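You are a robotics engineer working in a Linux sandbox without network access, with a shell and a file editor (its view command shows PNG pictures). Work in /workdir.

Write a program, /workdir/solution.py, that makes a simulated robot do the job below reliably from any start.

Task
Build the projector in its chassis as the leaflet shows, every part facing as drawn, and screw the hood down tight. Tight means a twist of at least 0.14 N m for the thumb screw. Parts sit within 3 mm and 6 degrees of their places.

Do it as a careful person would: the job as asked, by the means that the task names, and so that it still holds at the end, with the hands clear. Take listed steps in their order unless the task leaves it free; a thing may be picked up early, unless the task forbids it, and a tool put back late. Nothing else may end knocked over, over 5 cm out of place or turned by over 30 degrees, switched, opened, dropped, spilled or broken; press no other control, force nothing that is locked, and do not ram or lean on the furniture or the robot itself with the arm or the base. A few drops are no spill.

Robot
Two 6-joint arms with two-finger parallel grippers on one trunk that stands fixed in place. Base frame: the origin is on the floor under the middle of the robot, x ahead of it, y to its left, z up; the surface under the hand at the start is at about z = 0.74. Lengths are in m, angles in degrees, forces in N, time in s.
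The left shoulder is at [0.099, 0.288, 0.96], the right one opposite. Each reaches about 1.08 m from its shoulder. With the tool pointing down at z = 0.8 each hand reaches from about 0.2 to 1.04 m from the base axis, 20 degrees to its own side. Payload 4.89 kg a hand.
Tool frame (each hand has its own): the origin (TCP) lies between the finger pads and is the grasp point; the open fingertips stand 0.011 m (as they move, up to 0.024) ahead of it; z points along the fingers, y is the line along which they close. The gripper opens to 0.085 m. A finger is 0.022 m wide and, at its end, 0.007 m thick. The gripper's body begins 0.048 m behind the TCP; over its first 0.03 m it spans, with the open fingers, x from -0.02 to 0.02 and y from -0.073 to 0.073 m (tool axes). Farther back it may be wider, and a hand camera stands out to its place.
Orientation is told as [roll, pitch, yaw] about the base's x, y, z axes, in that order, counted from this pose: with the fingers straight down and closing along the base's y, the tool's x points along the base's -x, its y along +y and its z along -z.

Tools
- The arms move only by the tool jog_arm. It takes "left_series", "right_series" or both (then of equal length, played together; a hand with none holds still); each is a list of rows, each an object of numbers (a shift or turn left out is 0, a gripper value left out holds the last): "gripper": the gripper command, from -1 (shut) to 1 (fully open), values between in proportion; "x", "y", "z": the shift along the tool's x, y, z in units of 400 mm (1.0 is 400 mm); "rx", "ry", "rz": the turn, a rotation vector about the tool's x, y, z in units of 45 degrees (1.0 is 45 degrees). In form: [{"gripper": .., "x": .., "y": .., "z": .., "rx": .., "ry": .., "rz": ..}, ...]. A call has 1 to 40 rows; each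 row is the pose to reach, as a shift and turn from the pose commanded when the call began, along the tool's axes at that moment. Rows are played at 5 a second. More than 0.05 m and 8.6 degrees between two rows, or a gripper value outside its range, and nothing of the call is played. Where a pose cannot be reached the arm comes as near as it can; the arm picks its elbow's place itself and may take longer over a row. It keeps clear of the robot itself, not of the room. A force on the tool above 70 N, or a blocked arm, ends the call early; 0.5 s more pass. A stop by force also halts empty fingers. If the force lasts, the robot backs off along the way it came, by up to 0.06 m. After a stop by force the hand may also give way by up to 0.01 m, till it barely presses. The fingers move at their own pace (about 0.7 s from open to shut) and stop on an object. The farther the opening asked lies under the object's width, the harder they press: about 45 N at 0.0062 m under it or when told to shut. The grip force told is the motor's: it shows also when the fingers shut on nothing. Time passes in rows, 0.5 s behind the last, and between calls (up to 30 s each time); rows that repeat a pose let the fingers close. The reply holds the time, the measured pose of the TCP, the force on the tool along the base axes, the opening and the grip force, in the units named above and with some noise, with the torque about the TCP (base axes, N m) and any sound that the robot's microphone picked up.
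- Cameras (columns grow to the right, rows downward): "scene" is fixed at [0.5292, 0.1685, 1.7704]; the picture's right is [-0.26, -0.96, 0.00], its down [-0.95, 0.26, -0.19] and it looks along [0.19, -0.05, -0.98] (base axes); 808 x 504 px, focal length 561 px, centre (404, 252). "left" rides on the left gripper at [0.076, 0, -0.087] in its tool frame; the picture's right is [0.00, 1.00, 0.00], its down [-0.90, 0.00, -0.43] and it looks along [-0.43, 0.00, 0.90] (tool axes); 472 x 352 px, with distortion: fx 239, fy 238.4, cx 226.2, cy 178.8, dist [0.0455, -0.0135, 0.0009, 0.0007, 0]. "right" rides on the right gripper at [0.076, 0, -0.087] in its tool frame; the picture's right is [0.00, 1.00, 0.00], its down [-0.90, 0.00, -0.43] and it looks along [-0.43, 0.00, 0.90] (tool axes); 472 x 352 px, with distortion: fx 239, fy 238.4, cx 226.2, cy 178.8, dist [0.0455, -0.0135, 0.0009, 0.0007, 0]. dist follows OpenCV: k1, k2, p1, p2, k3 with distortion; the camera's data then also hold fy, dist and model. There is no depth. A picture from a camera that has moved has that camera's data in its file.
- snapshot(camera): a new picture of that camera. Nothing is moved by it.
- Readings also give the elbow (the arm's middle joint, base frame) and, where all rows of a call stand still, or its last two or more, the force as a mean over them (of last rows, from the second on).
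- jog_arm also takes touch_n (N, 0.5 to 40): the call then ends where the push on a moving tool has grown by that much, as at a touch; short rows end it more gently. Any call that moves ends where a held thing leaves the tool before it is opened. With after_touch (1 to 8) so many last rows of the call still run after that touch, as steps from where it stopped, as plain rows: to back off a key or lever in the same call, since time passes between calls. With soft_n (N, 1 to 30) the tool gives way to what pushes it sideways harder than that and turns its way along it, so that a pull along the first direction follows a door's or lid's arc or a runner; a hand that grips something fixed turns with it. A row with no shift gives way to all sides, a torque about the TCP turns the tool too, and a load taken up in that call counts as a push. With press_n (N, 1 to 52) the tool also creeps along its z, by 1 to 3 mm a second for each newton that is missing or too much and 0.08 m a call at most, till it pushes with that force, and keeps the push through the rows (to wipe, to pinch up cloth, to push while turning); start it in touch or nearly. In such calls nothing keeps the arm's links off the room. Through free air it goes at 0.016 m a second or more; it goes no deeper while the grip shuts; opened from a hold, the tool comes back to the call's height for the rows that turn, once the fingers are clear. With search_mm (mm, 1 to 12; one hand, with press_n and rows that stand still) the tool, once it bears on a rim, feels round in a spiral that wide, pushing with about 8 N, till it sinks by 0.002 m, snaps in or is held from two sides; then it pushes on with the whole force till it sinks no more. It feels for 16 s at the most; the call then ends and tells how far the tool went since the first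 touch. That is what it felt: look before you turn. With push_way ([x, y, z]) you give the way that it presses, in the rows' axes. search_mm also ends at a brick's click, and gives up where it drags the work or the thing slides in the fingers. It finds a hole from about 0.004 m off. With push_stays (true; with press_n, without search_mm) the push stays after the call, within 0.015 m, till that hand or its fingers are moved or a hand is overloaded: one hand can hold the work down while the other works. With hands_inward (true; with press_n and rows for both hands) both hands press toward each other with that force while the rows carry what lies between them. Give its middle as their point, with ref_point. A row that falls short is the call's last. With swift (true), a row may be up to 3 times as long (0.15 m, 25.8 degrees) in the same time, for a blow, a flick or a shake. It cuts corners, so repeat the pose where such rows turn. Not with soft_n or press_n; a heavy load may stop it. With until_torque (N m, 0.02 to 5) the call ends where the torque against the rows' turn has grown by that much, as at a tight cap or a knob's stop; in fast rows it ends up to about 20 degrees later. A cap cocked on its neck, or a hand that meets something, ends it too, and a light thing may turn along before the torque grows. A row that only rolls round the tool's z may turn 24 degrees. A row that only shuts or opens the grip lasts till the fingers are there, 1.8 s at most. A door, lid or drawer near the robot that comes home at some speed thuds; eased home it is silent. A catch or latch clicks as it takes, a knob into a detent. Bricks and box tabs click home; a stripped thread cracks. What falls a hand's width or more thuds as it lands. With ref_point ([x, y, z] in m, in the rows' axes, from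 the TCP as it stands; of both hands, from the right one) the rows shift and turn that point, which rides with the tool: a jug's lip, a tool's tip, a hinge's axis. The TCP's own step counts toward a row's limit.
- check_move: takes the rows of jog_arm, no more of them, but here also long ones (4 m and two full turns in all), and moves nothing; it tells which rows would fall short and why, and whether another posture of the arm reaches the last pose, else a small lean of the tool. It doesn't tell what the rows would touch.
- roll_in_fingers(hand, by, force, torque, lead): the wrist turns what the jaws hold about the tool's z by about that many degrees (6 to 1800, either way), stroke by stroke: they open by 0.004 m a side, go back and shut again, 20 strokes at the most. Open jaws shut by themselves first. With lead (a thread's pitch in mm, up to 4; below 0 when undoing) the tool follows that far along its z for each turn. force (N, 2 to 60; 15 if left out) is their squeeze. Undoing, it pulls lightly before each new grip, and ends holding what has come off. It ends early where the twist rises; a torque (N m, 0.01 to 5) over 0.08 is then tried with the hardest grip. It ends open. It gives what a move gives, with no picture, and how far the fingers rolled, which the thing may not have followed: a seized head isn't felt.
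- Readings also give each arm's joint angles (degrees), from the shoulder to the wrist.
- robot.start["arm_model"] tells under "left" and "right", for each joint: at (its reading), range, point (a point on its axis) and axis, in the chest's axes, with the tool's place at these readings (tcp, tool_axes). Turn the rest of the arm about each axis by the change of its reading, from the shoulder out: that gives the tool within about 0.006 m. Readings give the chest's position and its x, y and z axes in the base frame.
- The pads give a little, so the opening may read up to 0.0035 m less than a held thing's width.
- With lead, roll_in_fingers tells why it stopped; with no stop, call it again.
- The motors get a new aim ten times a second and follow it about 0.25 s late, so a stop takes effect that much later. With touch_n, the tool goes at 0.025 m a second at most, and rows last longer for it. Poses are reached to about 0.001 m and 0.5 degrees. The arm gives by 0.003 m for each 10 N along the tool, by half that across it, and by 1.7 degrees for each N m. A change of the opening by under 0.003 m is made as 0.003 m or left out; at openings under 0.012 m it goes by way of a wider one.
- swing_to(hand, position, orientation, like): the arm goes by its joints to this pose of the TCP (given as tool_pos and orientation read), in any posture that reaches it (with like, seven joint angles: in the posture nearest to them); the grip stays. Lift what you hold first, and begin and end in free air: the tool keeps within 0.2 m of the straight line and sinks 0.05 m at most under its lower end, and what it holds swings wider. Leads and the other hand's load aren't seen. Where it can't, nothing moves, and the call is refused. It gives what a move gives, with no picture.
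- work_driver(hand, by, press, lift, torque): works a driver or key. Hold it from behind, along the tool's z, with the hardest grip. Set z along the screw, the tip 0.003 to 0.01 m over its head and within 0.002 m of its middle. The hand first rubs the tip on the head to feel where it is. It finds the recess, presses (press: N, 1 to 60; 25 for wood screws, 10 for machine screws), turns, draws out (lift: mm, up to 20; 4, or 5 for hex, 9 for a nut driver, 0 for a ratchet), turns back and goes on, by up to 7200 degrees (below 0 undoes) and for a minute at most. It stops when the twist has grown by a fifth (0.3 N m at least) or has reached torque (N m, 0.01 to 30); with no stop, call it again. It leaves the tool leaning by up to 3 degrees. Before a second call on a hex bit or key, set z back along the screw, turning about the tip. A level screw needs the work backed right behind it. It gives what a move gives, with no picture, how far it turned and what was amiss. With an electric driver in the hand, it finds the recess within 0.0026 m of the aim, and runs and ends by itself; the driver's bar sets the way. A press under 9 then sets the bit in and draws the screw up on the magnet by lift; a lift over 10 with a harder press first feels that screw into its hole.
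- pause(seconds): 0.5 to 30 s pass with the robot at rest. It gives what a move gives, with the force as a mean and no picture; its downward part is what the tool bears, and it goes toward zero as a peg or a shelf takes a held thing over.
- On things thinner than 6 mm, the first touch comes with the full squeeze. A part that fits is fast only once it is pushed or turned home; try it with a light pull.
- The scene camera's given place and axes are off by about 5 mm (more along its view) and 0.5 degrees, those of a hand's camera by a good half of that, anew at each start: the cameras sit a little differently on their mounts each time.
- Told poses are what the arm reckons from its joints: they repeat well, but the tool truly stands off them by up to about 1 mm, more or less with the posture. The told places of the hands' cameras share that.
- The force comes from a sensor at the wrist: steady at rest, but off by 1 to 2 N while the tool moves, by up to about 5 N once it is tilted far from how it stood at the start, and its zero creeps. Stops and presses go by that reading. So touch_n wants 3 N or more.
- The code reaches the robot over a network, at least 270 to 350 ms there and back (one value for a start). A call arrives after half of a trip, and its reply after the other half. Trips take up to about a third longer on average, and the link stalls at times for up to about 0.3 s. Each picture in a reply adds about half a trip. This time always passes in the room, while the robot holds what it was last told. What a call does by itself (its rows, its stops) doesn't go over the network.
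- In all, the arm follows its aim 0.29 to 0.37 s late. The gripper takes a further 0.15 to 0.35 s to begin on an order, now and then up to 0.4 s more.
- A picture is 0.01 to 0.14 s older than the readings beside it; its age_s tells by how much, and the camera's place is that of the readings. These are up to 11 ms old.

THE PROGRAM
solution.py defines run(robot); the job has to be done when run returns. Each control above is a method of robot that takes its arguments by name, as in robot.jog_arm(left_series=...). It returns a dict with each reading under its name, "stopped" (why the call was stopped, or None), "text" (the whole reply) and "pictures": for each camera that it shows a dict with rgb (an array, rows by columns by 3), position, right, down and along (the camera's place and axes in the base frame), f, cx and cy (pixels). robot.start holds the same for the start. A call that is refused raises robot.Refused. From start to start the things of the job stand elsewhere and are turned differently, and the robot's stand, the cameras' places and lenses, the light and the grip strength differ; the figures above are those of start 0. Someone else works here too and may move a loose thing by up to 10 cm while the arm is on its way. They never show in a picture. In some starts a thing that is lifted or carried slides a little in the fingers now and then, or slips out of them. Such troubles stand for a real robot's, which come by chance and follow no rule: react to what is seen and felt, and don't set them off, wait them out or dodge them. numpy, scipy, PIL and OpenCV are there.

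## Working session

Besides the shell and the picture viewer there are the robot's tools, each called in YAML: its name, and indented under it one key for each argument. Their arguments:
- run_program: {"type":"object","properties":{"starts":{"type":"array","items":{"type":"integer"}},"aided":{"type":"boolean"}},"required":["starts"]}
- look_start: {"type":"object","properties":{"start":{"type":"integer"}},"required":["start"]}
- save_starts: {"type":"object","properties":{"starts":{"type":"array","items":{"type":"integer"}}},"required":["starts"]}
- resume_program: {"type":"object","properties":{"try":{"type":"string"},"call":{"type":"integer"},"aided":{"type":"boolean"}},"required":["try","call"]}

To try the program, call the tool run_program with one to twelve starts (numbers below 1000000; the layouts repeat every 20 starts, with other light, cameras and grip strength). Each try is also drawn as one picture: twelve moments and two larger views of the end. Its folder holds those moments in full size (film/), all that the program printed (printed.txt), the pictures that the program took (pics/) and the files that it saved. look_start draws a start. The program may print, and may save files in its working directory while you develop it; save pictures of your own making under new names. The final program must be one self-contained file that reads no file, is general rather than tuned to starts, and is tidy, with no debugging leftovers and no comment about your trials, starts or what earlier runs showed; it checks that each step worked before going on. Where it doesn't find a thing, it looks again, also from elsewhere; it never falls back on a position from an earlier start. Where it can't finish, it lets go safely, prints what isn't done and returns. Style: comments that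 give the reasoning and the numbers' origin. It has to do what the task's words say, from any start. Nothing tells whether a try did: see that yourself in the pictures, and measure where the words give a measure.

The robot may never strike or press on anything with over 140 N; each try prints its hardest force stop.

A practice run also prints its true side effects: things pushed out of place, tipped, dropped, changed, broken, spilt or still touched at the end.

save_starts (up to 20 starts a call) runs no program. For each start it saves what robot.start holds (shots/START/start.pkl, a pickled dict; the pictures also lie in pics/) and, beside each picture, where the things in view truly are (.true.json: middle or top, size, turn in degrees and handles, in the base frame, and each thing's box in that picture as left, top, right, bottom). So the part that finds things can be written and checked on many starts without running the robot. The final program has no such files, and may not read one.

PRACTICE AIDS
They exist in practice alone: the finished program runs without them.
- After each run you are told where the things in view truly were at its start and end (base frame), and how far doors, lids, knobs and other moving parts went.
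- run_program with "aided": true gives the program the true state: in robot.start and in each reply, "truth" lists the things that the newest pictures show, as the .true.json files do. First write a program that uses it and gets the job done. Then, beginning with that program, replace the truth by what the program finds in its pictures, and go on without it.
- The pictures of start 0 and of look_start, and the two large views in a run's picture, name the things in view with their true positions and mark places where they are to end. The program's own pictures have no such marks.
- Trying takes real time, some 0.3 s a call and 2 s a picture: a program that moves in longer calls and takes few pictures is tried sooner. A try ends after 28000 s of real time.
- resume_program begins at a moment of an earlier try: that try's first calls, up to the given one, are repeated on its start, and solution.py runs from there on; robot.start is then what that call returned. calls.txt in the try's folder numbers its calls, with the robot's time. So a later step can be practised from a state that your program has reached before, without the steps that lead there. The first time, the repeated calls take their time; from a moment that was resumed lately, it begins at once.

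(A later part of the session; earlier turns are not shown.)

```bash
cd /workdir/dev; cat src/30_vision.py
```

```text
# ---------------------------------------------------------------------------
# Finding a known shape in pictures
# ---------------------------------------------------------------------------

def looks(colours):
    """Brightness and two hues as logarithms; the 15 keeps the grain of dark pixels in bounds."""
    mix = np.array([[1 / 3, 0.7, -0.4], [1 / 3, 0, 0.8], [1 / 3, -0.7, -0.4]], 'f4')
    return np.log(np.asarray(colours, 'f4') + 15) @ mix


TINT_LOOKS = looks(TINT_COLOURS)
TINT_PEAK = -np.log(TINT_SCATTER).sum(axis=1)


def tint_of(paint, upness):
    return 2 * paint + (upness < 0.5)


def likelihood(seen, tint):
    """The log density of these looks on that tint, with wide tails for shadows and glints."""
    off = (seen - TINT_LOOKS[tint]) / TINT_SCATTER[tint]
    return TINT_PEAK[tint] - 4 * np.log1p(np.einsum('...i,...i', off, off) / 5)


def vote(seen, tint, without):
    """From -1 to 1: how much better a pixel is explained by a thing's tint than without the thing.

    Either way it could show something that isn't known yet; hence the lower bounds. A pixel within
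    about two scatters of the tint never counts against it, however well it suits the background.
    """
    with_thing = likelihood(seen, tint)
    strangeness = np.clip((TINT_PEAK[tint] - with_thing - 2.5) / 2.5, 0, 1)
    return np.clip((np.maximum(with_thing, 0) - np.maximum(without, 1)) / 3, -strangeness, 1)


class View:
    """A picture of a hand's camera, freed of distortion, colour cast and exposure."""

    def __init__(self, picture, arm):
        self.arm, self.tool, self.hand = arm, arm.pose, gripper(round(arm.gap)).in_view
        axes = Rotation.from_matrix(np.c_[picture['right'], picture['down'], picture['along']])
        self.told = pose(1000 * np.array(picture['position']) + arm.zero, axes.as_rotvec(degrees=True))
        # The told centre counts from the corner of the first pixel, OpenCV from its middle.
        self.focal, self.centre = picture['f'], np.array([picture['cx'], picture['cy']]) - 0.5
        self.size = np.array(picture['rgb'].shape[1::-1])
        lens, ideal = (np.array([[self.focal, 0, self.centre[0]], [0, fy, self.centre[1]], [0, 0, 1]])
                       for fy in (picture.get('fy', self.focal), self.focal))
        maps = cv2.initUndistortRectifyMap(lens, np.array(picture.get('dist', np.zeros(5))), None, ideal,
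                                           tuple(self.size), cv2.CV_32FC1)
        rgb = cv2.remap(picture['rgb'], *maps, cv2.INTER_LANCZOS4, borderMode=cv2.BORDER_REPLICATE)
        bluish = np.linalg.norm((looks(rgb) - TINT_LOOKS[2 * PAINT_NUMBER['table']])[..., 1:], axis=2) < 0.12
        if bluish.mean() > 0.05:
            arm.gain = TINT_COLOURS[2 * PAINT_NUMBER['table']] / np.median(rgb[bluish], axis=0)
        self.rgb = cv2.GaussianBlur((rgb * arm.gain).astype('f4'), (0, 0), 0.5)
        self.looks = looks(self.rgb)

    @property
    def pose(self):
        return self.told @ self.arm.mount

    @property
    def eye(self):
        return self.pose[:3, 3]

    def project(self, points):
        local = carry(inverse(self.pose), points)
        return local[..., :2] / np.maximum(local[..., 2:], 1) * self.focal + self.centre

    def rays(self, pixels):
        return unit(np.c_[(pixels - self.centre) / self.focal, np.ones(len(pixels))]) @ self.pose[:3, :3].T

    def cast(self, pixels, bodies):
        return cast(self.eye, self.rays(pixels), bodies + [(self.hand, self.tool)])

    def at(self, layer, pixels):
        """A picture-sized array's values at these pixels, or at the border nearest to them."""
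        column, row = np.moveaxis(np.clip(pixels + 0.5, 0, self.size - 1).astype(int), -1, 0)
        return layer[row, column]

    def grid(self):
        """The middles of the picture's blocks of 2 x 2 pixels."""
        return np.stack(np.meshgrid(*(np.arange(0.5, n, 2) for n in self.size)), axis=-1).reshape(-1, 2)

    def spread(self, values):
        """Values for `grid` as a picture-sized array."""
        return values.reshape(-1, (self.size[0] + 1) // 2).repeat(2, axis=0).repeat(2, axis=1)

    @cached_property
    def clear(self):
        """How far each pixel sees before the hand, with a margin, is in the way; 0 at the border."""
        clear = cv2.erode(self.spread(self.cast(self.grid(), []).distance).astype('f4'), np.ones((9, 9)))
        clear[:6] = clear[-6:] = clear[:, :10] = clear[:, -12:] = 0
        return clear

    def correct(self):
        """Brings a view from before its arm's calibration up to date."""
        self.told, self.tool = moved(self.told, self.arm.zero), moved(self.tool, self.arm.zero)
        vars(self).pop('clear', None)

    def table_points(self, level):
        """Places at that level where the picture shows a patch of bare table."""
        bare = likelihood(self.looks, 2 * PAINT_NUMBER['table']) > 4
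        rows, columns = np.nonzero(cv2.morphologyEx(bare.astype('u1'), cv2.MORPH_OPEN, np.ones((15, 15))))
        rays = self.rays(np.c_[columns, rows][::7])
        rays = rays[rays[:, 2] < -0.6]
        return self.eye + rays * (level - self.eye[2]) / rays[:, 2:]


class Outline:
    """The edges of a shape that a view should show, with the step of colour across each."""

    def __init__(self, view, shape, frame, others):
        self.view, self.shape = view, shape
        edges = shape.edges
        points = carry(frame, edges.points)
        distance = np.linalg.norm(view.eye - points, axis=1)
        facing = np.einsum('nkj,nj->nk', edges.normals @ frame[:3, :3].T, view.eye - points) > 0
        self.index = np.flatnonzero(np.where(edges.crease, facing.any(axis=1), facing.sum(axis=1) == 1)
                                    & (view.at(view.clear, view.project(points)) > distance))
        _, pixels, across, _ = self.drawn(frame)
        samples = np.vstack([pixels, pixels + 0.6 * across, pixels - 0.6 * across])
        hits = view.cast(samples, [(shape, frame)] + others)
        up = np.clip(hits.normal[:, 2:], 0, 1)
        colours = up * TINT_COLOURS[2 * hits.paint] + (1 - up) * TINT_COLOURS[2 * hits.paint + 1]
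        on, ahead, behind = np.split(hits.distance, 3)
        _, colour_ahead, colour_behind = np.split(colours, 3)
        # Whatever lies beyond an edge is a little in its shade.
        step = (colour_ahead * np.where(ahead > behind + 3, 0.8, 1)[:, None]
                - colour_behind * np.where(behind > ahead + 3, 0.8, 1)[:, None])
        # A face that is seen at under 4 degrees is too narrow to show its colour.
        grazed = np.abs(np.sum(hits.normal * view.rays(samples), axis=1)) < 0.07
        known = ((hits.paint != UNKNOWN) & ~grazed).reshape(3, -1)[1:].all(axis=0)
        shows = known & (on > distance[self.index] - 0.3) & (np.linalg.norm(step, axis=1) > 15)
        self.index, self.step = self.index[shows], step[shows]

    def drawn(self, frame):
        """The edge points, their pixels, the direction across the edge there, and its length in pixels."""
        edges = self.shape.edges
        points = carry(frame, edges.points[self.index])
        pixels = self.view.project(points)
        along = self.view.project(points + 0.1 * edges.tangents[self.index] @ frame[:3, :3].T) - pixels
        return (points, pixels, unit(along)[:, ::-1] * (1, -1),
                10 * self.shape.spacing * np.linalg.norm(along, axis=1))

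    def find(self, pixels, across, reach):
        """How many pixels off the expected step really lies, and how plain it is (0 to 1)."""
        offsets = np.arange(-reach - 1, reach + 1.1, 0.5)
        line = pixels[:, None] + offsets[:, None] * across[:, None]
        beside = across[:, None, ::-1] * (1, -1)
        profile = np.mean([cv2.remap(self.view.rgb, (line + k * beside).astype('f4'), None, cv2.INTER_CUBIC)
                           for k in (-1, 0, 1)], axis=0)
        slope = np.einsum('nsc,nc->ns', profile[:, 2:] - profile[:, :-2], unit(self.step))
        before, here, after, offsets = slope[:, :-2], slope[:, 1:-1], slope[:, 2:], offsets[2:-2]
        # Grain alone gives slopes of up to 3 levels a pixel.
        merit = np.where((here >= before) & (here > after) & (here > 3),
                         np.sqrt(np.abs(here)) * np.exp(-(offsets / reach) ** 2), 0)
        best = np.arange(len(merit)), merit.argmax(axis=1)
        before, here, after = before[best], here[best], after[best]
        # A parabola through three samples gives the fraction of a pixel.
        offset = offsets[best[1]] + 0.25 * (before - after) / np.minimum(before - 2 * here + after, -1e-6)
        found = merit[best] > 0
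        return np.where(found, offset, reach), np.where(found, np.clip(here / 20, 0, 1), 0)


FROM_AFAR, FROM_NEAR = (8, 4, 2), (3, 1.5)


def fit(shape, guess, views, others, doubt, reaches=FROM_NEAR, mount_of=None):
    """The pose near a guess at which the shape's edges lie on those of the pictures.

    `doubt` is how far the guess may be off in x, y, z and in the turns about them. Edges are
    sought within each of `reaches` (pixels) in turn. With `mount_of`, the way that arm's camera
    sits on its hand is corrected along with the pose.
    """
    frame = guess
    stiffness = np.r_[doubt, np.full(6, 3 if mount_of else 1e-6)] ** -2.0
    for reach in reaches:
        outlines = [o for o in (Outline(view, shape, frame, others) for view in views) if len(o.index)]
        for _ in range(3):
            normal = np.diag(stiffness)
            pull = -stiffness * np.concatenate([*difference(guess, frame), np.zeros(6)])
            for outline in outlines:
                camera = outline.view.pose
                points, pixels, across, length = outline.drawn(frame)
                offset, plain = outline.find(pixels, across, reach)
                local = carry(inverse(camera), points)
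                in_camera = (np.c_[across, -np.sum(across * local[:, :2], axis=1) / local[:, 2]]
                             * outline.view.focal / local[:, 2:])
                in_base = in_camera @ camera[:3, :3].T
                slopes = np.c_[in_base, np.radians(np.cross(points - frame[:3, 3], in_base)),
                               -in_camera, -np.radians(np.cross(local, in_camera))]
                # Neighbouring pixels err together: eight of them count as one measurement.
                weight = plain * length / 8 / (1 + (3 * offset / reach) ** 2)
                normal += slopes.T @ (slopes * weight[:, None])
                pull += slopes.T @ (weight * offset)
            step = np.linalg.solve(normal, pull)
            frame = moved(frame, step[:3], step[3:6])
            if mount_of:
                mount_of.mount = mount_of.mount @ pose(step[6:9], step[9:])
    return frame


Support = namedtuple('Support', 'area votes against')


def colour_support(view, shape, frame, others):
    """The area of a shape that a view should show, the mean vote there, and the share of votes against."""
    corners = np.clip(view.project(carry(frame, shape.corners)), 0, view.size - 1)
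    low, high = corners.min(axis=0), corners.max(axis=0)
    pixels = np.stack(np.meshgrid(*np.linspace(low, high, 50).T), axis=-1).reshape(-1, 2)
    own = cast(view.eye, view.rays(pixels), [(shape, frame)])
    covered = own.distance < view.at(view.clear, pixels)
    pixels, own = pixels[covered], Hits(*(column[covered] for column in own))
    rest = view.cast(pixels, others)
    shows = own.distance < rest.distance + 2
    if not shows.any():
        return Support(0, 0, 0)
    seen = view.at(view.looks, pixels)
    votes = vote(seen, tint_of(own.paint, own.normal[:, 2]), likelihood(seen, tint_of(rest.paint, rest.normal[:, 2])))
    # A mirror explains any colour a little, so only a plain match with its back outvotes it.
    votes = np.where(own.paint == UNKNOWN, 0.3, votes)[shows]
    depth = own.distance[shows] * (view.rays(pixels[shows]) @ view.pose[:3, 2])
    return Support(np.prod((high - low) / 49) * np.sum((depth / view.focal) ** 2), votes.mean(), np.mean(votes < -0.5))


def edge_support(view, shape, frame, others):
    """The length of a shape's edges that a view should show, and the share of it that does."""
    outline = Outline(view, shape, frame, others)
    if not len(outline.index):
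        return 0, 0
    _, pixels, across, length = outline.drawn(frame)
    offset, _ = outline.find(pixels, across, 3)
    # Faint edges may get lost in a blurred picture, so they weigh less.
    weight = length * np.minimum(np.linalg.norm(outline.step, axis=1) / 60, 1)
    millimetres = np.linalg.norm(view.eye - frame[:3, 3]) / view.focal
    return weight.sum() * millimetres, np.average(1 / (1 + (offset / 1.2) ** 4), weights=weight + 1e-9)


CLEAR_LEAD = 150    # in a sighting's score: about what the lamp's diode or a board's chip adds to it


class Sighting:
    """How well some views bear out that a shape has a certain pose."""

    def __init__(self, shape, frame, views, others):
        self.pose = frame
        area, votes, length, share = np.array([(*colour_support(view, shape, frame, others)[:2],
                                                *edge_support(view, shape, frame, others)) for view in views]).T
        # An edge counts like a strip of colour 4 mm wide, for or against.
        self.score = area @ votes + 4 * length @ (2 * share - 1)
        self.votes, self.share = area @ votes / max(area.sum(), 1), length @ share / max(length.sum(), 1)
        self.worst = share[length >= 0.4 * length.max()].min()
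        self.likely = self.votes > 0.1 and self.share > 0.35
        self.sure = self.votes > 0 and self.share > 0.65 and self.worst > 0.45

    def __lt__(self, other):
        return self.score < other.score


class Search:
    """Rough poses of a thing by colour alone: many are drawn by lot, the best climb to their peaks."""

    def __init__(self, kind, views, others, level):
        self.kind, self.views, self.level = kind, views, level
        self.backdrops = []
        for view in views:
            hits = view.cast(view.grid(), others)
            explained = likelihood(view.looks, view.spread(tint_of(hits.paint, hits.normal[:, 2])))
            # Beyond the table any colour may turn up, so nothing there counts as a sign.
            free = view.spread(np.where(hits.paint == UNKNOWN, 0, hits.distance + 3))
            self.backdrops.append((explained, np.minimum(free, view.clear)))

    def scores(self, frames, points=ASPECT_POINTS, least=-1):
        """The sum of the votes over the area that the thing would cover, none counted under `least`."""
        aspects = self.kind.shape.aspects
        total = np.zeros(len(frames))
        for view, (explained, free) in zip(self.views, self.backdrops):
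            towards = np.einsum('ni,nij->nj', unit(view.eye - frames[:, :3, 3]), frames[:, :3, :3])
            aspect = SIGHT_LINES.query(towards)[1]
            places = carry_each(frames, aspects.points[aspect, :points])
            pixels = view.project(places)
            upness = np.einsum('npj,nj->np', aspects.normals[aspect, :points], frames[:, 2, :3])
            paints = aspects.paints[aspect, :points]
            shows = np.linalg.norm(places - view.eye, axis=2) < view.at(free, pixels)
            votes = np.maximum(vote(view.at(view.looks, pixels), tint_of(paints, upness), view.at(explained, pixels)), least)
            total += aspects.area[aspect] * np.mean(votes * shows * (paints != UNKNOWN), axis=1)
        return total

    def draw(self, places, upright):
        """A pose over each place: resting on the table or, unless upright, maybe on something or askew."""
        count = len(places)
        rests = np.array([self.kind.resting(side) for side in self.kind.sides[:1 if upright else None]])
        frames = (pose(np.c_[places[:, :2], np.full(count, self.level)], np.outer(LOT.uniform(0, 360, count), Z))
                  @ LOT.choice(rests, count))
        if upright:
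            return frames
        raised = LOT.random((count, 1)) < 0.5
        return self.above_table(moved(frames, raised * LOT.uniform(0, 60, (count, 1)) * Z,
                                      raised * LOT.normal(0, 15, (count, 3))))

    def above_table(self, frames):
        lowest = (frames[:, 2, :3] @ self.kind.shape.corners.T).min(axis=1)
        frames[:, 2, 3] = np.maximum(frames[:, 2, 3], self.level - lowest)
        return frames

    def climb(self, place, upright):
        """The best poses near a place, bred from many that are drawn there."""
        radius = self.kind.shape.radius
        frames = self.draw(place + LOT.normal(0, radius / 5, (400, 2)), upright)
        # A rough fit tells little about the turn, so those that climb are all turned differently.
        frames = np.array(unlike(self.kind, frames[np.argsort(-self.scores(frames, 32, -0.6))], 14, radius / 2, 22))
        freedom = np.array([[1, 1, 0], [0, 0, 1]]) if upright else np.ones((2, 3))
        for size in np.geomspace(0.25, 0.04, 8 if upright else 14):
            steps = LOT.normal(0, size, (len(frames), 8, 2, 3)) * freedom * [[0.5 * radius], [45]]
            steps[:, 0] = 0
            steps = steps.reshape(-1, 2, 3)
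            brood = self.above_table(moved(frames.repeat(8, axis=0), steps[:, 0], steps[:, 1]))
            scores = self.scores(brood).reshape(-1, 8)
            frames = brood[8 * np.arange(len(frames)) + scores.argmax(axis=1)]
        # Where colour can hardly choose, as between the headings of a blurred screw, the edges have to.
        peaks = scores.max(axis=1)
        return unlike(self.kind, frames[np.argsort(-peaks)], max(3, np.sum(peaks > 0.85 * peaks.max())), radius / 6, 20)

    def best(self, low, high, upright):
        """Likely poses between two corners on the table."""
        radius = self.kind.shape.radius
        count = int(np.clip(20 * np.prod(high - low) / radius ** 2, 2000, 30000))
        frames = self.draw(LOT.uniform(low, high, (count, 2)), upright)
        # A pose drawn by lot fits only in part, so at first its misses count little against it.
        frames = frames[np.argsort(-self.scores(frames, 16, -0.15))[:count // 20]]
        # The smaller a thing, the more places pass for it.
        places = unlike(self.kind, frames, max(2, 400 // radius), 0.7 * radius, 180)
        frames = np.array([frame for place in places for frame in self.climb(place[:2, 3], upright)])
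        scores = self.scores(frames)
        return frames[scores > max(0, 0.15 * scores.max())]


def turn_between(kind, one, other):
    """The angle between two poses of a thing, as far as it can be told."""
    cosines = (np.einsum('ij,nij->n', other[:3, :3], one[:3, :3] @ kind.alike[:, :3, :3]) - 1) / 2
    return np.degrees(np.arccos(np.clip(cosines.max(), -1, 1)))


def unlike(kind, frames, count, distance, turn):
    """The first so many poses that differ from each other by at least that distance or turn."""
    kept = []
    for frame in frames:
        if len(kept) < count and all(np.linalg.norm(frame[:3, 3] - other[:3, 3]) > distance
                                     or turn_between(kind, frame, other) > turn for other in kept):
            kept.append(frame)
    return kept
```

```bash
cd /workdir/dev; cat src/40_space.py
```

```text
# ---------------------------------------------------------------------------
# Room to move: ways for the hand, places to look from, and grips
# ---------------------------------------------------------------------------

class Setback(Exception):
    """A step didn't go as planned; it can be tried again after a new look."""


class Cornered(Setback):
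    """The fingers can't get at a thing."""


# Room kept beside and below the fingers (and their load), and beside and below the rest of the hand.
SNUG = (1, 0.3), (5, 3)
TIGHT = (2, 0.7), (8, 5)
ROOMY = (4, 3), (12, 10)
# Loose things may have been moved unseen, so a travelling hand reckons with the hood's height everywhere.
TRAVEL = (12, 18, 55), (20, 20, 55)
GAPE = 3    # how far each finger stands off a part, at the least, before and after the grip


class Relief:
    """How high things stand over each square millimetre of the table."""
    CORNER, SIZE = np.array([200, -800]), np.array([1200, 1600])

    def __init__(self, bodies, level, back):
        self.level = level
        self.heights = np.full(self.SIZE, level, 'f4')
        self.heights[int(back) - self.CORNER[0]:] = 2000
        self.widened = {}
        for shape, frame in bodies:
            for solid in shape.solids:
                self.add(solid, frame)

    def add(self, solid, frame):
        corners = carry(frame, solid.corners)[:, :2] - self.CORNER
        low, high = np.clip([corners.min(axis=0), corners.max(axis=0) + 1], 0, self.SIZE).astype(int)
        x, y = np.ogrid[low[0]:high[0], low[1]:high[1]]
        top, bottom = np.inf, -np.inf
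        for a, b, c, d in solid.faces_and_edges[0] @ inverse(frame):
            outside = a * (x + self.CORNER[0] + 0.5) + b * (y + self.CORNER[1] + 0.5) + d
            if c > -1e-4:
                top = np.minimum(top, -outside / max(c, 1e-6))
            else:
                bottom = np.maximum(bottom, -outside / c)
        patch = self.heights[low[0]:high[0], low[1]:high[1]]
        np.maximum(patch, np.where(top >= bottom, top, 0), out=patch, casting='unsafe')

    def around(self, points, margin):
        """The greatest height within that margin of each point; wide margins use coarser cells."""
        cell = 1 if margin < 8 else 4
        if margin not in self.widened:
            coarse = cv2.dilate(self.heights, np.ones((cell, cell)), anchor=(0, 0))[::cell, ::cell]
            disc = cv2.getStructuringElement(cv2.MORPH_ELLIPSE, (2 * (margin // cell) + 1,) * 2)
            self.widened[margin] = cv2.dilate(coarse, disc)
        x, y = (np.clip(points[..., i] - self.CORNER[i], 0, self.SIZE[i] - 1).astype(int) // cell for i in (0, 1))
        return self.widened[margin][x, y]

    def lack(self, points, beside, below, least=0):
        """By how much each row of points has to rise to have that room over things at least so high."""
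        return np.max(np.maximum(self.around(points, beside), self.level + least) + below - points[..., 2], axis=-1)

    def hand_lack(self, tools, hand, room):
        return np.concatenate([np.maximum(self.lack(carry_each(some, hand.fingers.skin), *room[0]),
                                          self.lack(carry_each(some, hand.body.skin), *room[1]))
                               for some in np.array_split(tools, len(tools) // 500 + 1)])

    def arm_lack(self, side, tools):
        return self.lack(posture(side, tools).links, LINK_RADIUS + 10, LINK_RADIUS + 10)

    def travel_lack(self, arm, tools):
        """By how much each tool pose has to rise for that arm to pass there as it is now."""
        # An empty hand gets the room to open and shut.
        hand = gripper(round(arm.gap)) if arm.load else gripper(10, (WIDE_OPEN - 10) / 2)
        lack = np.maximum(self.hand_lack(tools, hand, TRAVEL), self.arm_lack(arm.side, tools))
        if arm.load:
            lack = np.maximum(lack, self.lack(carry_each(tools @ arm.hold, arm.load.shape.skin), *TRAVEL[0]))
        return lack


DOWN = pose(turn=180 * Y)   # the tool with roll, pitch and yaw at zero


def aimed(at, along, spin):
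    """The tool spun about the vertical and then leant so that it points along a direction."""
    return pose(at, turn_onto(-Z, along)) @ pose(turn=spin * Z) @ DOWN


def spin_of(tool):
    upright = pose(turn=turn_onto(tool[:3, 2], -Z)) @ tool
    return np.degrees(np.arctan2(-upright[0, 1], upright[1, 1]))


def route(relief, arm, goal):
    """The lowest way to a goal, straight or bowed toward the robot, that stays over everything."""
    start = arm.pose
    distance = np.linalg.norm(goal[:3, 3] - start[:3, 3])
    short = (spin_of(goal) - spin_of(start) + 180) % 360 - 180
    ways = []
    # The last joint can't pass its stop, so the hand may have to spin the long way round.
    for bow, spin in itertools.product((0, 60, 130, 220), (short, short - np.copysign(360, short))):
        count = int(max((distance + 2 * bow) / 10, (abs(spin) + angle(start[:3, 2], goal[:3, 2])) / 4)) + 2
        blends = [(t, (1 - t) * start + t * goal) for t in np.linspace(0, 1, count)]
        tools = np.array([aimed(blend[:3, 3] - bow * np.sin(np.pi * t) * X, blend[:3, 2], spin_of(start) + t * spin)
                          for t, blend in blends])
        if np.abs(np.diff(posture(arm.side, tools).roll)).max() > 90:
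            continue
        lack = np.maximum(relief.travel_lack(arm, tools), 0)
        # Rise once and sink once, and a pose early and late, as the arm cuts corners.
        z = np.pad(tools[:, 2, 3] + lack, 1, mode='edge')
        tools[:, 2, 3] = np.minimum(np.maximum.accumulate(z)[2:], np.maximum.accumulate(z[::-1])[:1:-1])
        if posture(arm.side, tools).possible[3:].all():
            ways.append((0.3 * bow + lack.max(), tools))
            if lack.max() < 20:
                break
    if not ways:
        raise Setback(f'the {arm.name} hand finds no way to its goal')
    return [*min(ways, key=lambda way: way[0])[1], goal]


def viewpoint(world, arm, thing, frame, earlier, distance, rival):
    """The tool pose from which a thing shows best and most unlike in the earlier views, or None.

    With a rival pose, what counts most is that the two would look different from there.
    """
    # The thing should show near the picture's middle, which the fingers leave free.
    sight = pose(turn=-17 * Y)[:3, 2]
    target = frame[:3, 3]
    spin, lean, scale = np.array(list(itertools.product(range(0, 360, 15), (30, 15, -5, -22), (1, 1.3)))).T
    tools = (pose(target, np.outer(spin, Z)) @ pose(turn=np.outer(lean, Y)) @ DOWN
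             @ pose(-CAMERA_AT - distance * np.outer(scale, sight)))
    stance = posture(arm.side, tools)
    usable = stance.possible & (stance.stretch < FULL_STRETCH - 15) & (world.relief().travel_lack(arm, tools) <= 0)
    if not usable.any():
        return None
    eyes = carry_each(tools, CAMERA_AT[None])[:, 0]
    novelty = np.min([np.full(len(tools), 60)] + [angle(eyes - target, view.eye - target) for view in earlier], axis=0)
    effort = np.abs(stance.roll - posture(arm.side, arm.pose[None]).roll) / 10
    # A little chance keeps a look that has failed from being repeated just as it was.
    merit = np.where(usable, novelty - effort - 40 * scale - 0.5 * lean + LOT.uniform(0, 5, len(tools)), -np.inf)
    shortlist = np.argsort(-merit)[:min(usable.sum(), 30 if rival is None else 150)]
    others = world.bodies(thing)
    shown, telling = np.zeros((2, len(shortlist)))
    for i, eye in enumerate(eyes[shortlist]):
        rays = rays_onto(eye, target, thing.shape.radius, 14 if rival is None else 40)
        own = cast(eye, rays, [(thing.shape, frame)])
        free = own.distance < cast(eye, rays, others).distance + 2
        shown[i] = free.sum() / max(np.sum(own.body == 0), 1)
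        if rival is not None:
            telling[i] = np.sum(free & (own.paint != cast(eye, rays, [(thing.shape, rival)]).paint))
    return tools[shortlist[np.argmax(merit[shortlist] + 60 * shown + 200 * telling / max(telling.max(), 1))]]


Grips = namedtuple('Grips', 'poses widths costs')


def listed_places(kind, cells):
    """Places for a pad on a face: its heading, and how far its end's middle lies aside of the centre and past it."""
    thin = np.argmin(cells.max(axis=0))
    half = cells[:, thin].max() + 0.5
    for heading in np.radians(np.arange(0, 360, 15)):
        if kind is SCREW:
            yield from ((heading, 0, depth) for depth in (-1, 1, 3, 5))
            continue
        along, across = headed(heading)[:, thin]
        for aside in (-8, -4, 0, 4, 8):
            yield from ((heading, aside, depth) for depth in range(-16, 13, 4))
            if half < 7 and abs(along) > 0.4:
                # A flat part needs the pad's leading corner to come within a millimetre of the table.
                corner = PAD_WIDTH / 2 * abs(across) + aside * across * np.sign(along)
                yield heading, aside, (half - 1 - corner) / abs(along)


def random_places(kind, cells):
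    """Many more such places, each of which has some cell of the face near the pad's end."""
    for cell in LOT.choice(cells, 1500 if kind is SCREW else 5000):
        heading = LOT.uniform(0, 2 * np.pi)
        depth, aside = headed(heading) @ cell + LOT.uniform((0.5, -8), (6, 8))
        yield heading, aside, depth


def headed(heading):
    return np.array([[np.cos(heading), np.sin(heading)], [-np.sin(heading), np.cos(heading)]])


@lru_cache(None)
def grips(kind, places=listed_places):
    """The ways to hold a thing: tool poses in its frame, each with its width and with a cost for its flaws."""
    found = []
    for clamp in kind.clamps:
        normal, *face = np.roll(np.eye(3), -clamp.axis, axis=0)
        width, half = clamp.size[clamp.axis], np.array(face) @ clamp.size / 2
        cells = np.stack(np.meshgrid(*(np.arange(0.5 - h, h) for h in half)), axis=-1).reshape(-1, 2)
        for heading, aside, depth in places(kind, cells):
            along, across = headed(heading)
            behind = depth - cells @ along
            patch = cells[(behind > 0) & (behind < PAD_LENGTH) & (np.abs(cells @ across - aside) < PAD_WIDTH / 2)]
            # A round head is squeezed out unless the pads reach past its widest line.
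            cover = min(np.sum(patch[:, 1] * s > 0) for s in (1, -1)) if width == HEAD_WIDTH else len(patch)
            # The palm begins a little over 48 behind the fingertips.
            if cover < clamp.cover or behind.max() > 48:
                continue
            # The pads resist a twist by the spread of their patch; the weight pulls at its distance.
            middle = patch.mean(axis=0)
            cost = (clamp.cost + 1.5 / min(np.linalg.norm(patch - middle, axis=1).mean(), 6)
                    + 0.02 * np.linalg.norm(middle) + 0.03 * abs(aside))
            tool = pose(clamp.centre + (aside * across + (depth - fingertip(width)) * along) @ face)
            tool[:3, :3] = np.c_[across @ face, normal, along @ face]
            tools = tool @ HALF_TURNS[:2]
            if width == HEAD_WIDTH:
                # The head is round, so any of its diameters will do.
                between = LOT.uniform(0, 15) if places is random_places else 0
                tools = np.vstack(kind.alike[:12, None] @ pose(turn=between * Z) @ tools)
            found += [(tool, width, cost) for tool in tools]
    if kind is HOOD:
        # The hood itself is in the way of all but steep grips that end above the foot of its handle.
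        found = [grip for grip in found if grip[0][2, 2] < -0.8
                 and carry(grip[0], gripper(grip[1]).fingers.corners)[:, 2].min() > 28]
    return Grips(*map(np.array, zip(*found)))


def some_of(choice, which):
    return Grips(*(column[which] for column in choice))


def wary(choice, thing):
    """The grips, those within 10 mm and 20 degrees of one that has failed on this thing made dearer."""
    for failed in thing.mishaps:
        off = inverse(failed) @ choice.poses
        alike = (np.linalg.norm(off[:, :3, 3], axis=1) < 10) & (Rotation.from_matrix(off[:, :3, :3]).magnitude() < 0.35)
        choice = choice._replace(costs=choice.costs + 0.5 * alike)
    return choice


def way_out(tools):
    """The steepest direction in which open fingers come off what is between them."""
    closing = tools[..., :3, 1]
    return unit(Z - closing[..., 2:] * closing)


def grip_costs(relief, kind, choice, frame, room=TIGHT):
    """For the left and the right arm, what each grip costs on a thing at that pose; infinity if it won't do."""
    tools = frame @ choice.poses
    lean, slant = angle(tools[:, :3, 2], -Z), angle(way_out(tools), Z)
    costs = np.full((2, len(tools)), np.inf)
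    index = np.flatnonzero((lean < 62) & (slant < 40))
    rise = max(40, relief.lack(carry(frame, kind.shape.skin), *TRAVEL[0]))
    for row, side in zip(costs, (1, -1)):
        low, high = (posture(side, pose(lift * Z) @ tools[index]) for lift in (0, rise))
        stretch = np.maximum(low.stretch, high.stretch)
        fine = (low.possible & (np.abs(low.roll) < 165) & (stretch < FULL_STRETCH - 8)
                & (relief.arm_lack(side, tools[index]) <= 0))
        row[index[fine]] = (0.8 * (lean[index] / 45) ** 2 + (slant[index] / 20) ** 2 + 0.2 * (stretch / 800) ** 4)[fine]
    for width in np.unique(choice.widths):
        index = np.flatnonzero(np.isfinite(costs).any(axis=0) & (choice.widths == width))
        hand = gripper(width, GAPE)
        costs[:, index[relief.hand_lack(tools[index], hand, room) > 0]] = np.inf
        index = index[np.isfinite(costs[:, index]).any(axis=0)]
        costs[:, index[relief.hand_lack(tools[index], hand, ROOMY) > 0]] += 0.4
        # Straight up is free wherever the grip is; a slanting way out has to be checked.
        index = index[slant[index] > 3]
        for back in (10, 20, 35):
            backed = moved(tools[index], back * way_out(tools[index])) if len(index) else tools[index]
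            costs[:, index[relief.hand_lack(backed, hand, room) > 0]] = np.inf
    return costs


def in_reach(relief, kind, frame):
    return np.isfinite(grip_costs(relief, kind, grips(kind), frame)).any()


def reaching_grips(relief, thing):
    """Sets of grips that reach a thing where it is, with their costs for either arm.

    The listed grips come first; for tight corners others follow, at last with less room to spare.
    """
    cornered = True
    for places, room in ((listed_places, TIGHT), (random_places, TIGHT), (random_places, SNUG)):
        choice = wary(grips(thing.kind, places), thing)
        costs = choice.costs + grip_costs(relief, thing.kind, choice, thing.pose, room)
        fine = np.isfinite(costs).any(axis=0)
        if fine.any():
            cornered = False
            yield some_of(choice, fine), costs[:, fine]
    if cornered:
        raise Cornered(f'no grip reaches the {thing.name}')


Leg = namedtuple('Leg', 'arm grip width goal final')
REGRIP_COST = 2.5


def plan(world, thing, at_work, aside=False):
    """The next carry toward a thing's seat: straight there, or to a place on the table to take it anew.

    With `aside` it is always the latter.
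    """
    kind, relief = thing.kind, world.relief(thing)

    def costs_at(places, choice):
        return np.reshape([grip_costs(relief, kind, choice, place) for place in places], (-1, 2, len(choice.costs)))

    def detours():
        """Places to stop at, with the cost of the way on: straight to a seat, by more stops, or unknown."""
        stops, listed = world.resting_places(thing), wary(grips(kind), thing)
        seated = costs_at(seats, listed).min(axis=0, initial=np.inf)
        fitting = np.isfinite(seated).any(axis=0)
        for wanted in (fitting, fitting | (listed.costs < 1.5)) if fitting.any() else ():
            there, onward = costs_at(stops, some_of(listed, wanted)), seated[:, wanted]
            for _ in range(3):
                rest = REGRIP_COST + (there + listed.costs[wanted] + onward).min(axis=(1, 2), keepdims=True)
                onward = np.minimum(onward, (there + rest).min(axis=0, initial=np.inf))
            yield stops, rest
        # Out in the open there are more ways to grip, unless the thing is there already.
        if aside or (fitting.any() and all(apart(stop, thing.pose)[0] > 40 for stop in stops)):
            yield stops, 5 * REGRIP_COST
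            yield world.resting_places(thing, as_it_is=True), 5 * REGRIP_COST

    seats = [] if aside else [thing.holder.pose @ thing.seat @ turn for turn in kind.alike if turn[2, 2] > 0.9]
    for first, start in reaching_grips(relief, thing):
        start += [[0.3 * (arm is not at_work)] for arm in world.arms]
        goals, totals = seats, start + costs_at(seats, first)
        if totals.min(initial=np.inf) > start.min() + REGRIP_COST:
            for stops, rest in detours():
                # Poses that look alike have the same way on, but not the same way there.
                turned = [[stop @ turn for stop in stops] for turn in kind.alike]
                by_stops = np.vstack([start + costs_at(places, first) + rest for places in turned])
                if np.isfinite(by_stops).any():
                    goals, totals = sum(turned, seats), np.vstack([totals, by_stops])
                    break
        if np.isfinite(totals).any():
            goal, arm, number = np.unravel_index(np.argmin(totals), totals.shape)
            return Leg(world.arms[arm], first.poses[number], first.widths[number], goals[goal], goal < len(seats))
    raise Setback(f'no grip leads the {thing.name} to its seat')
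```

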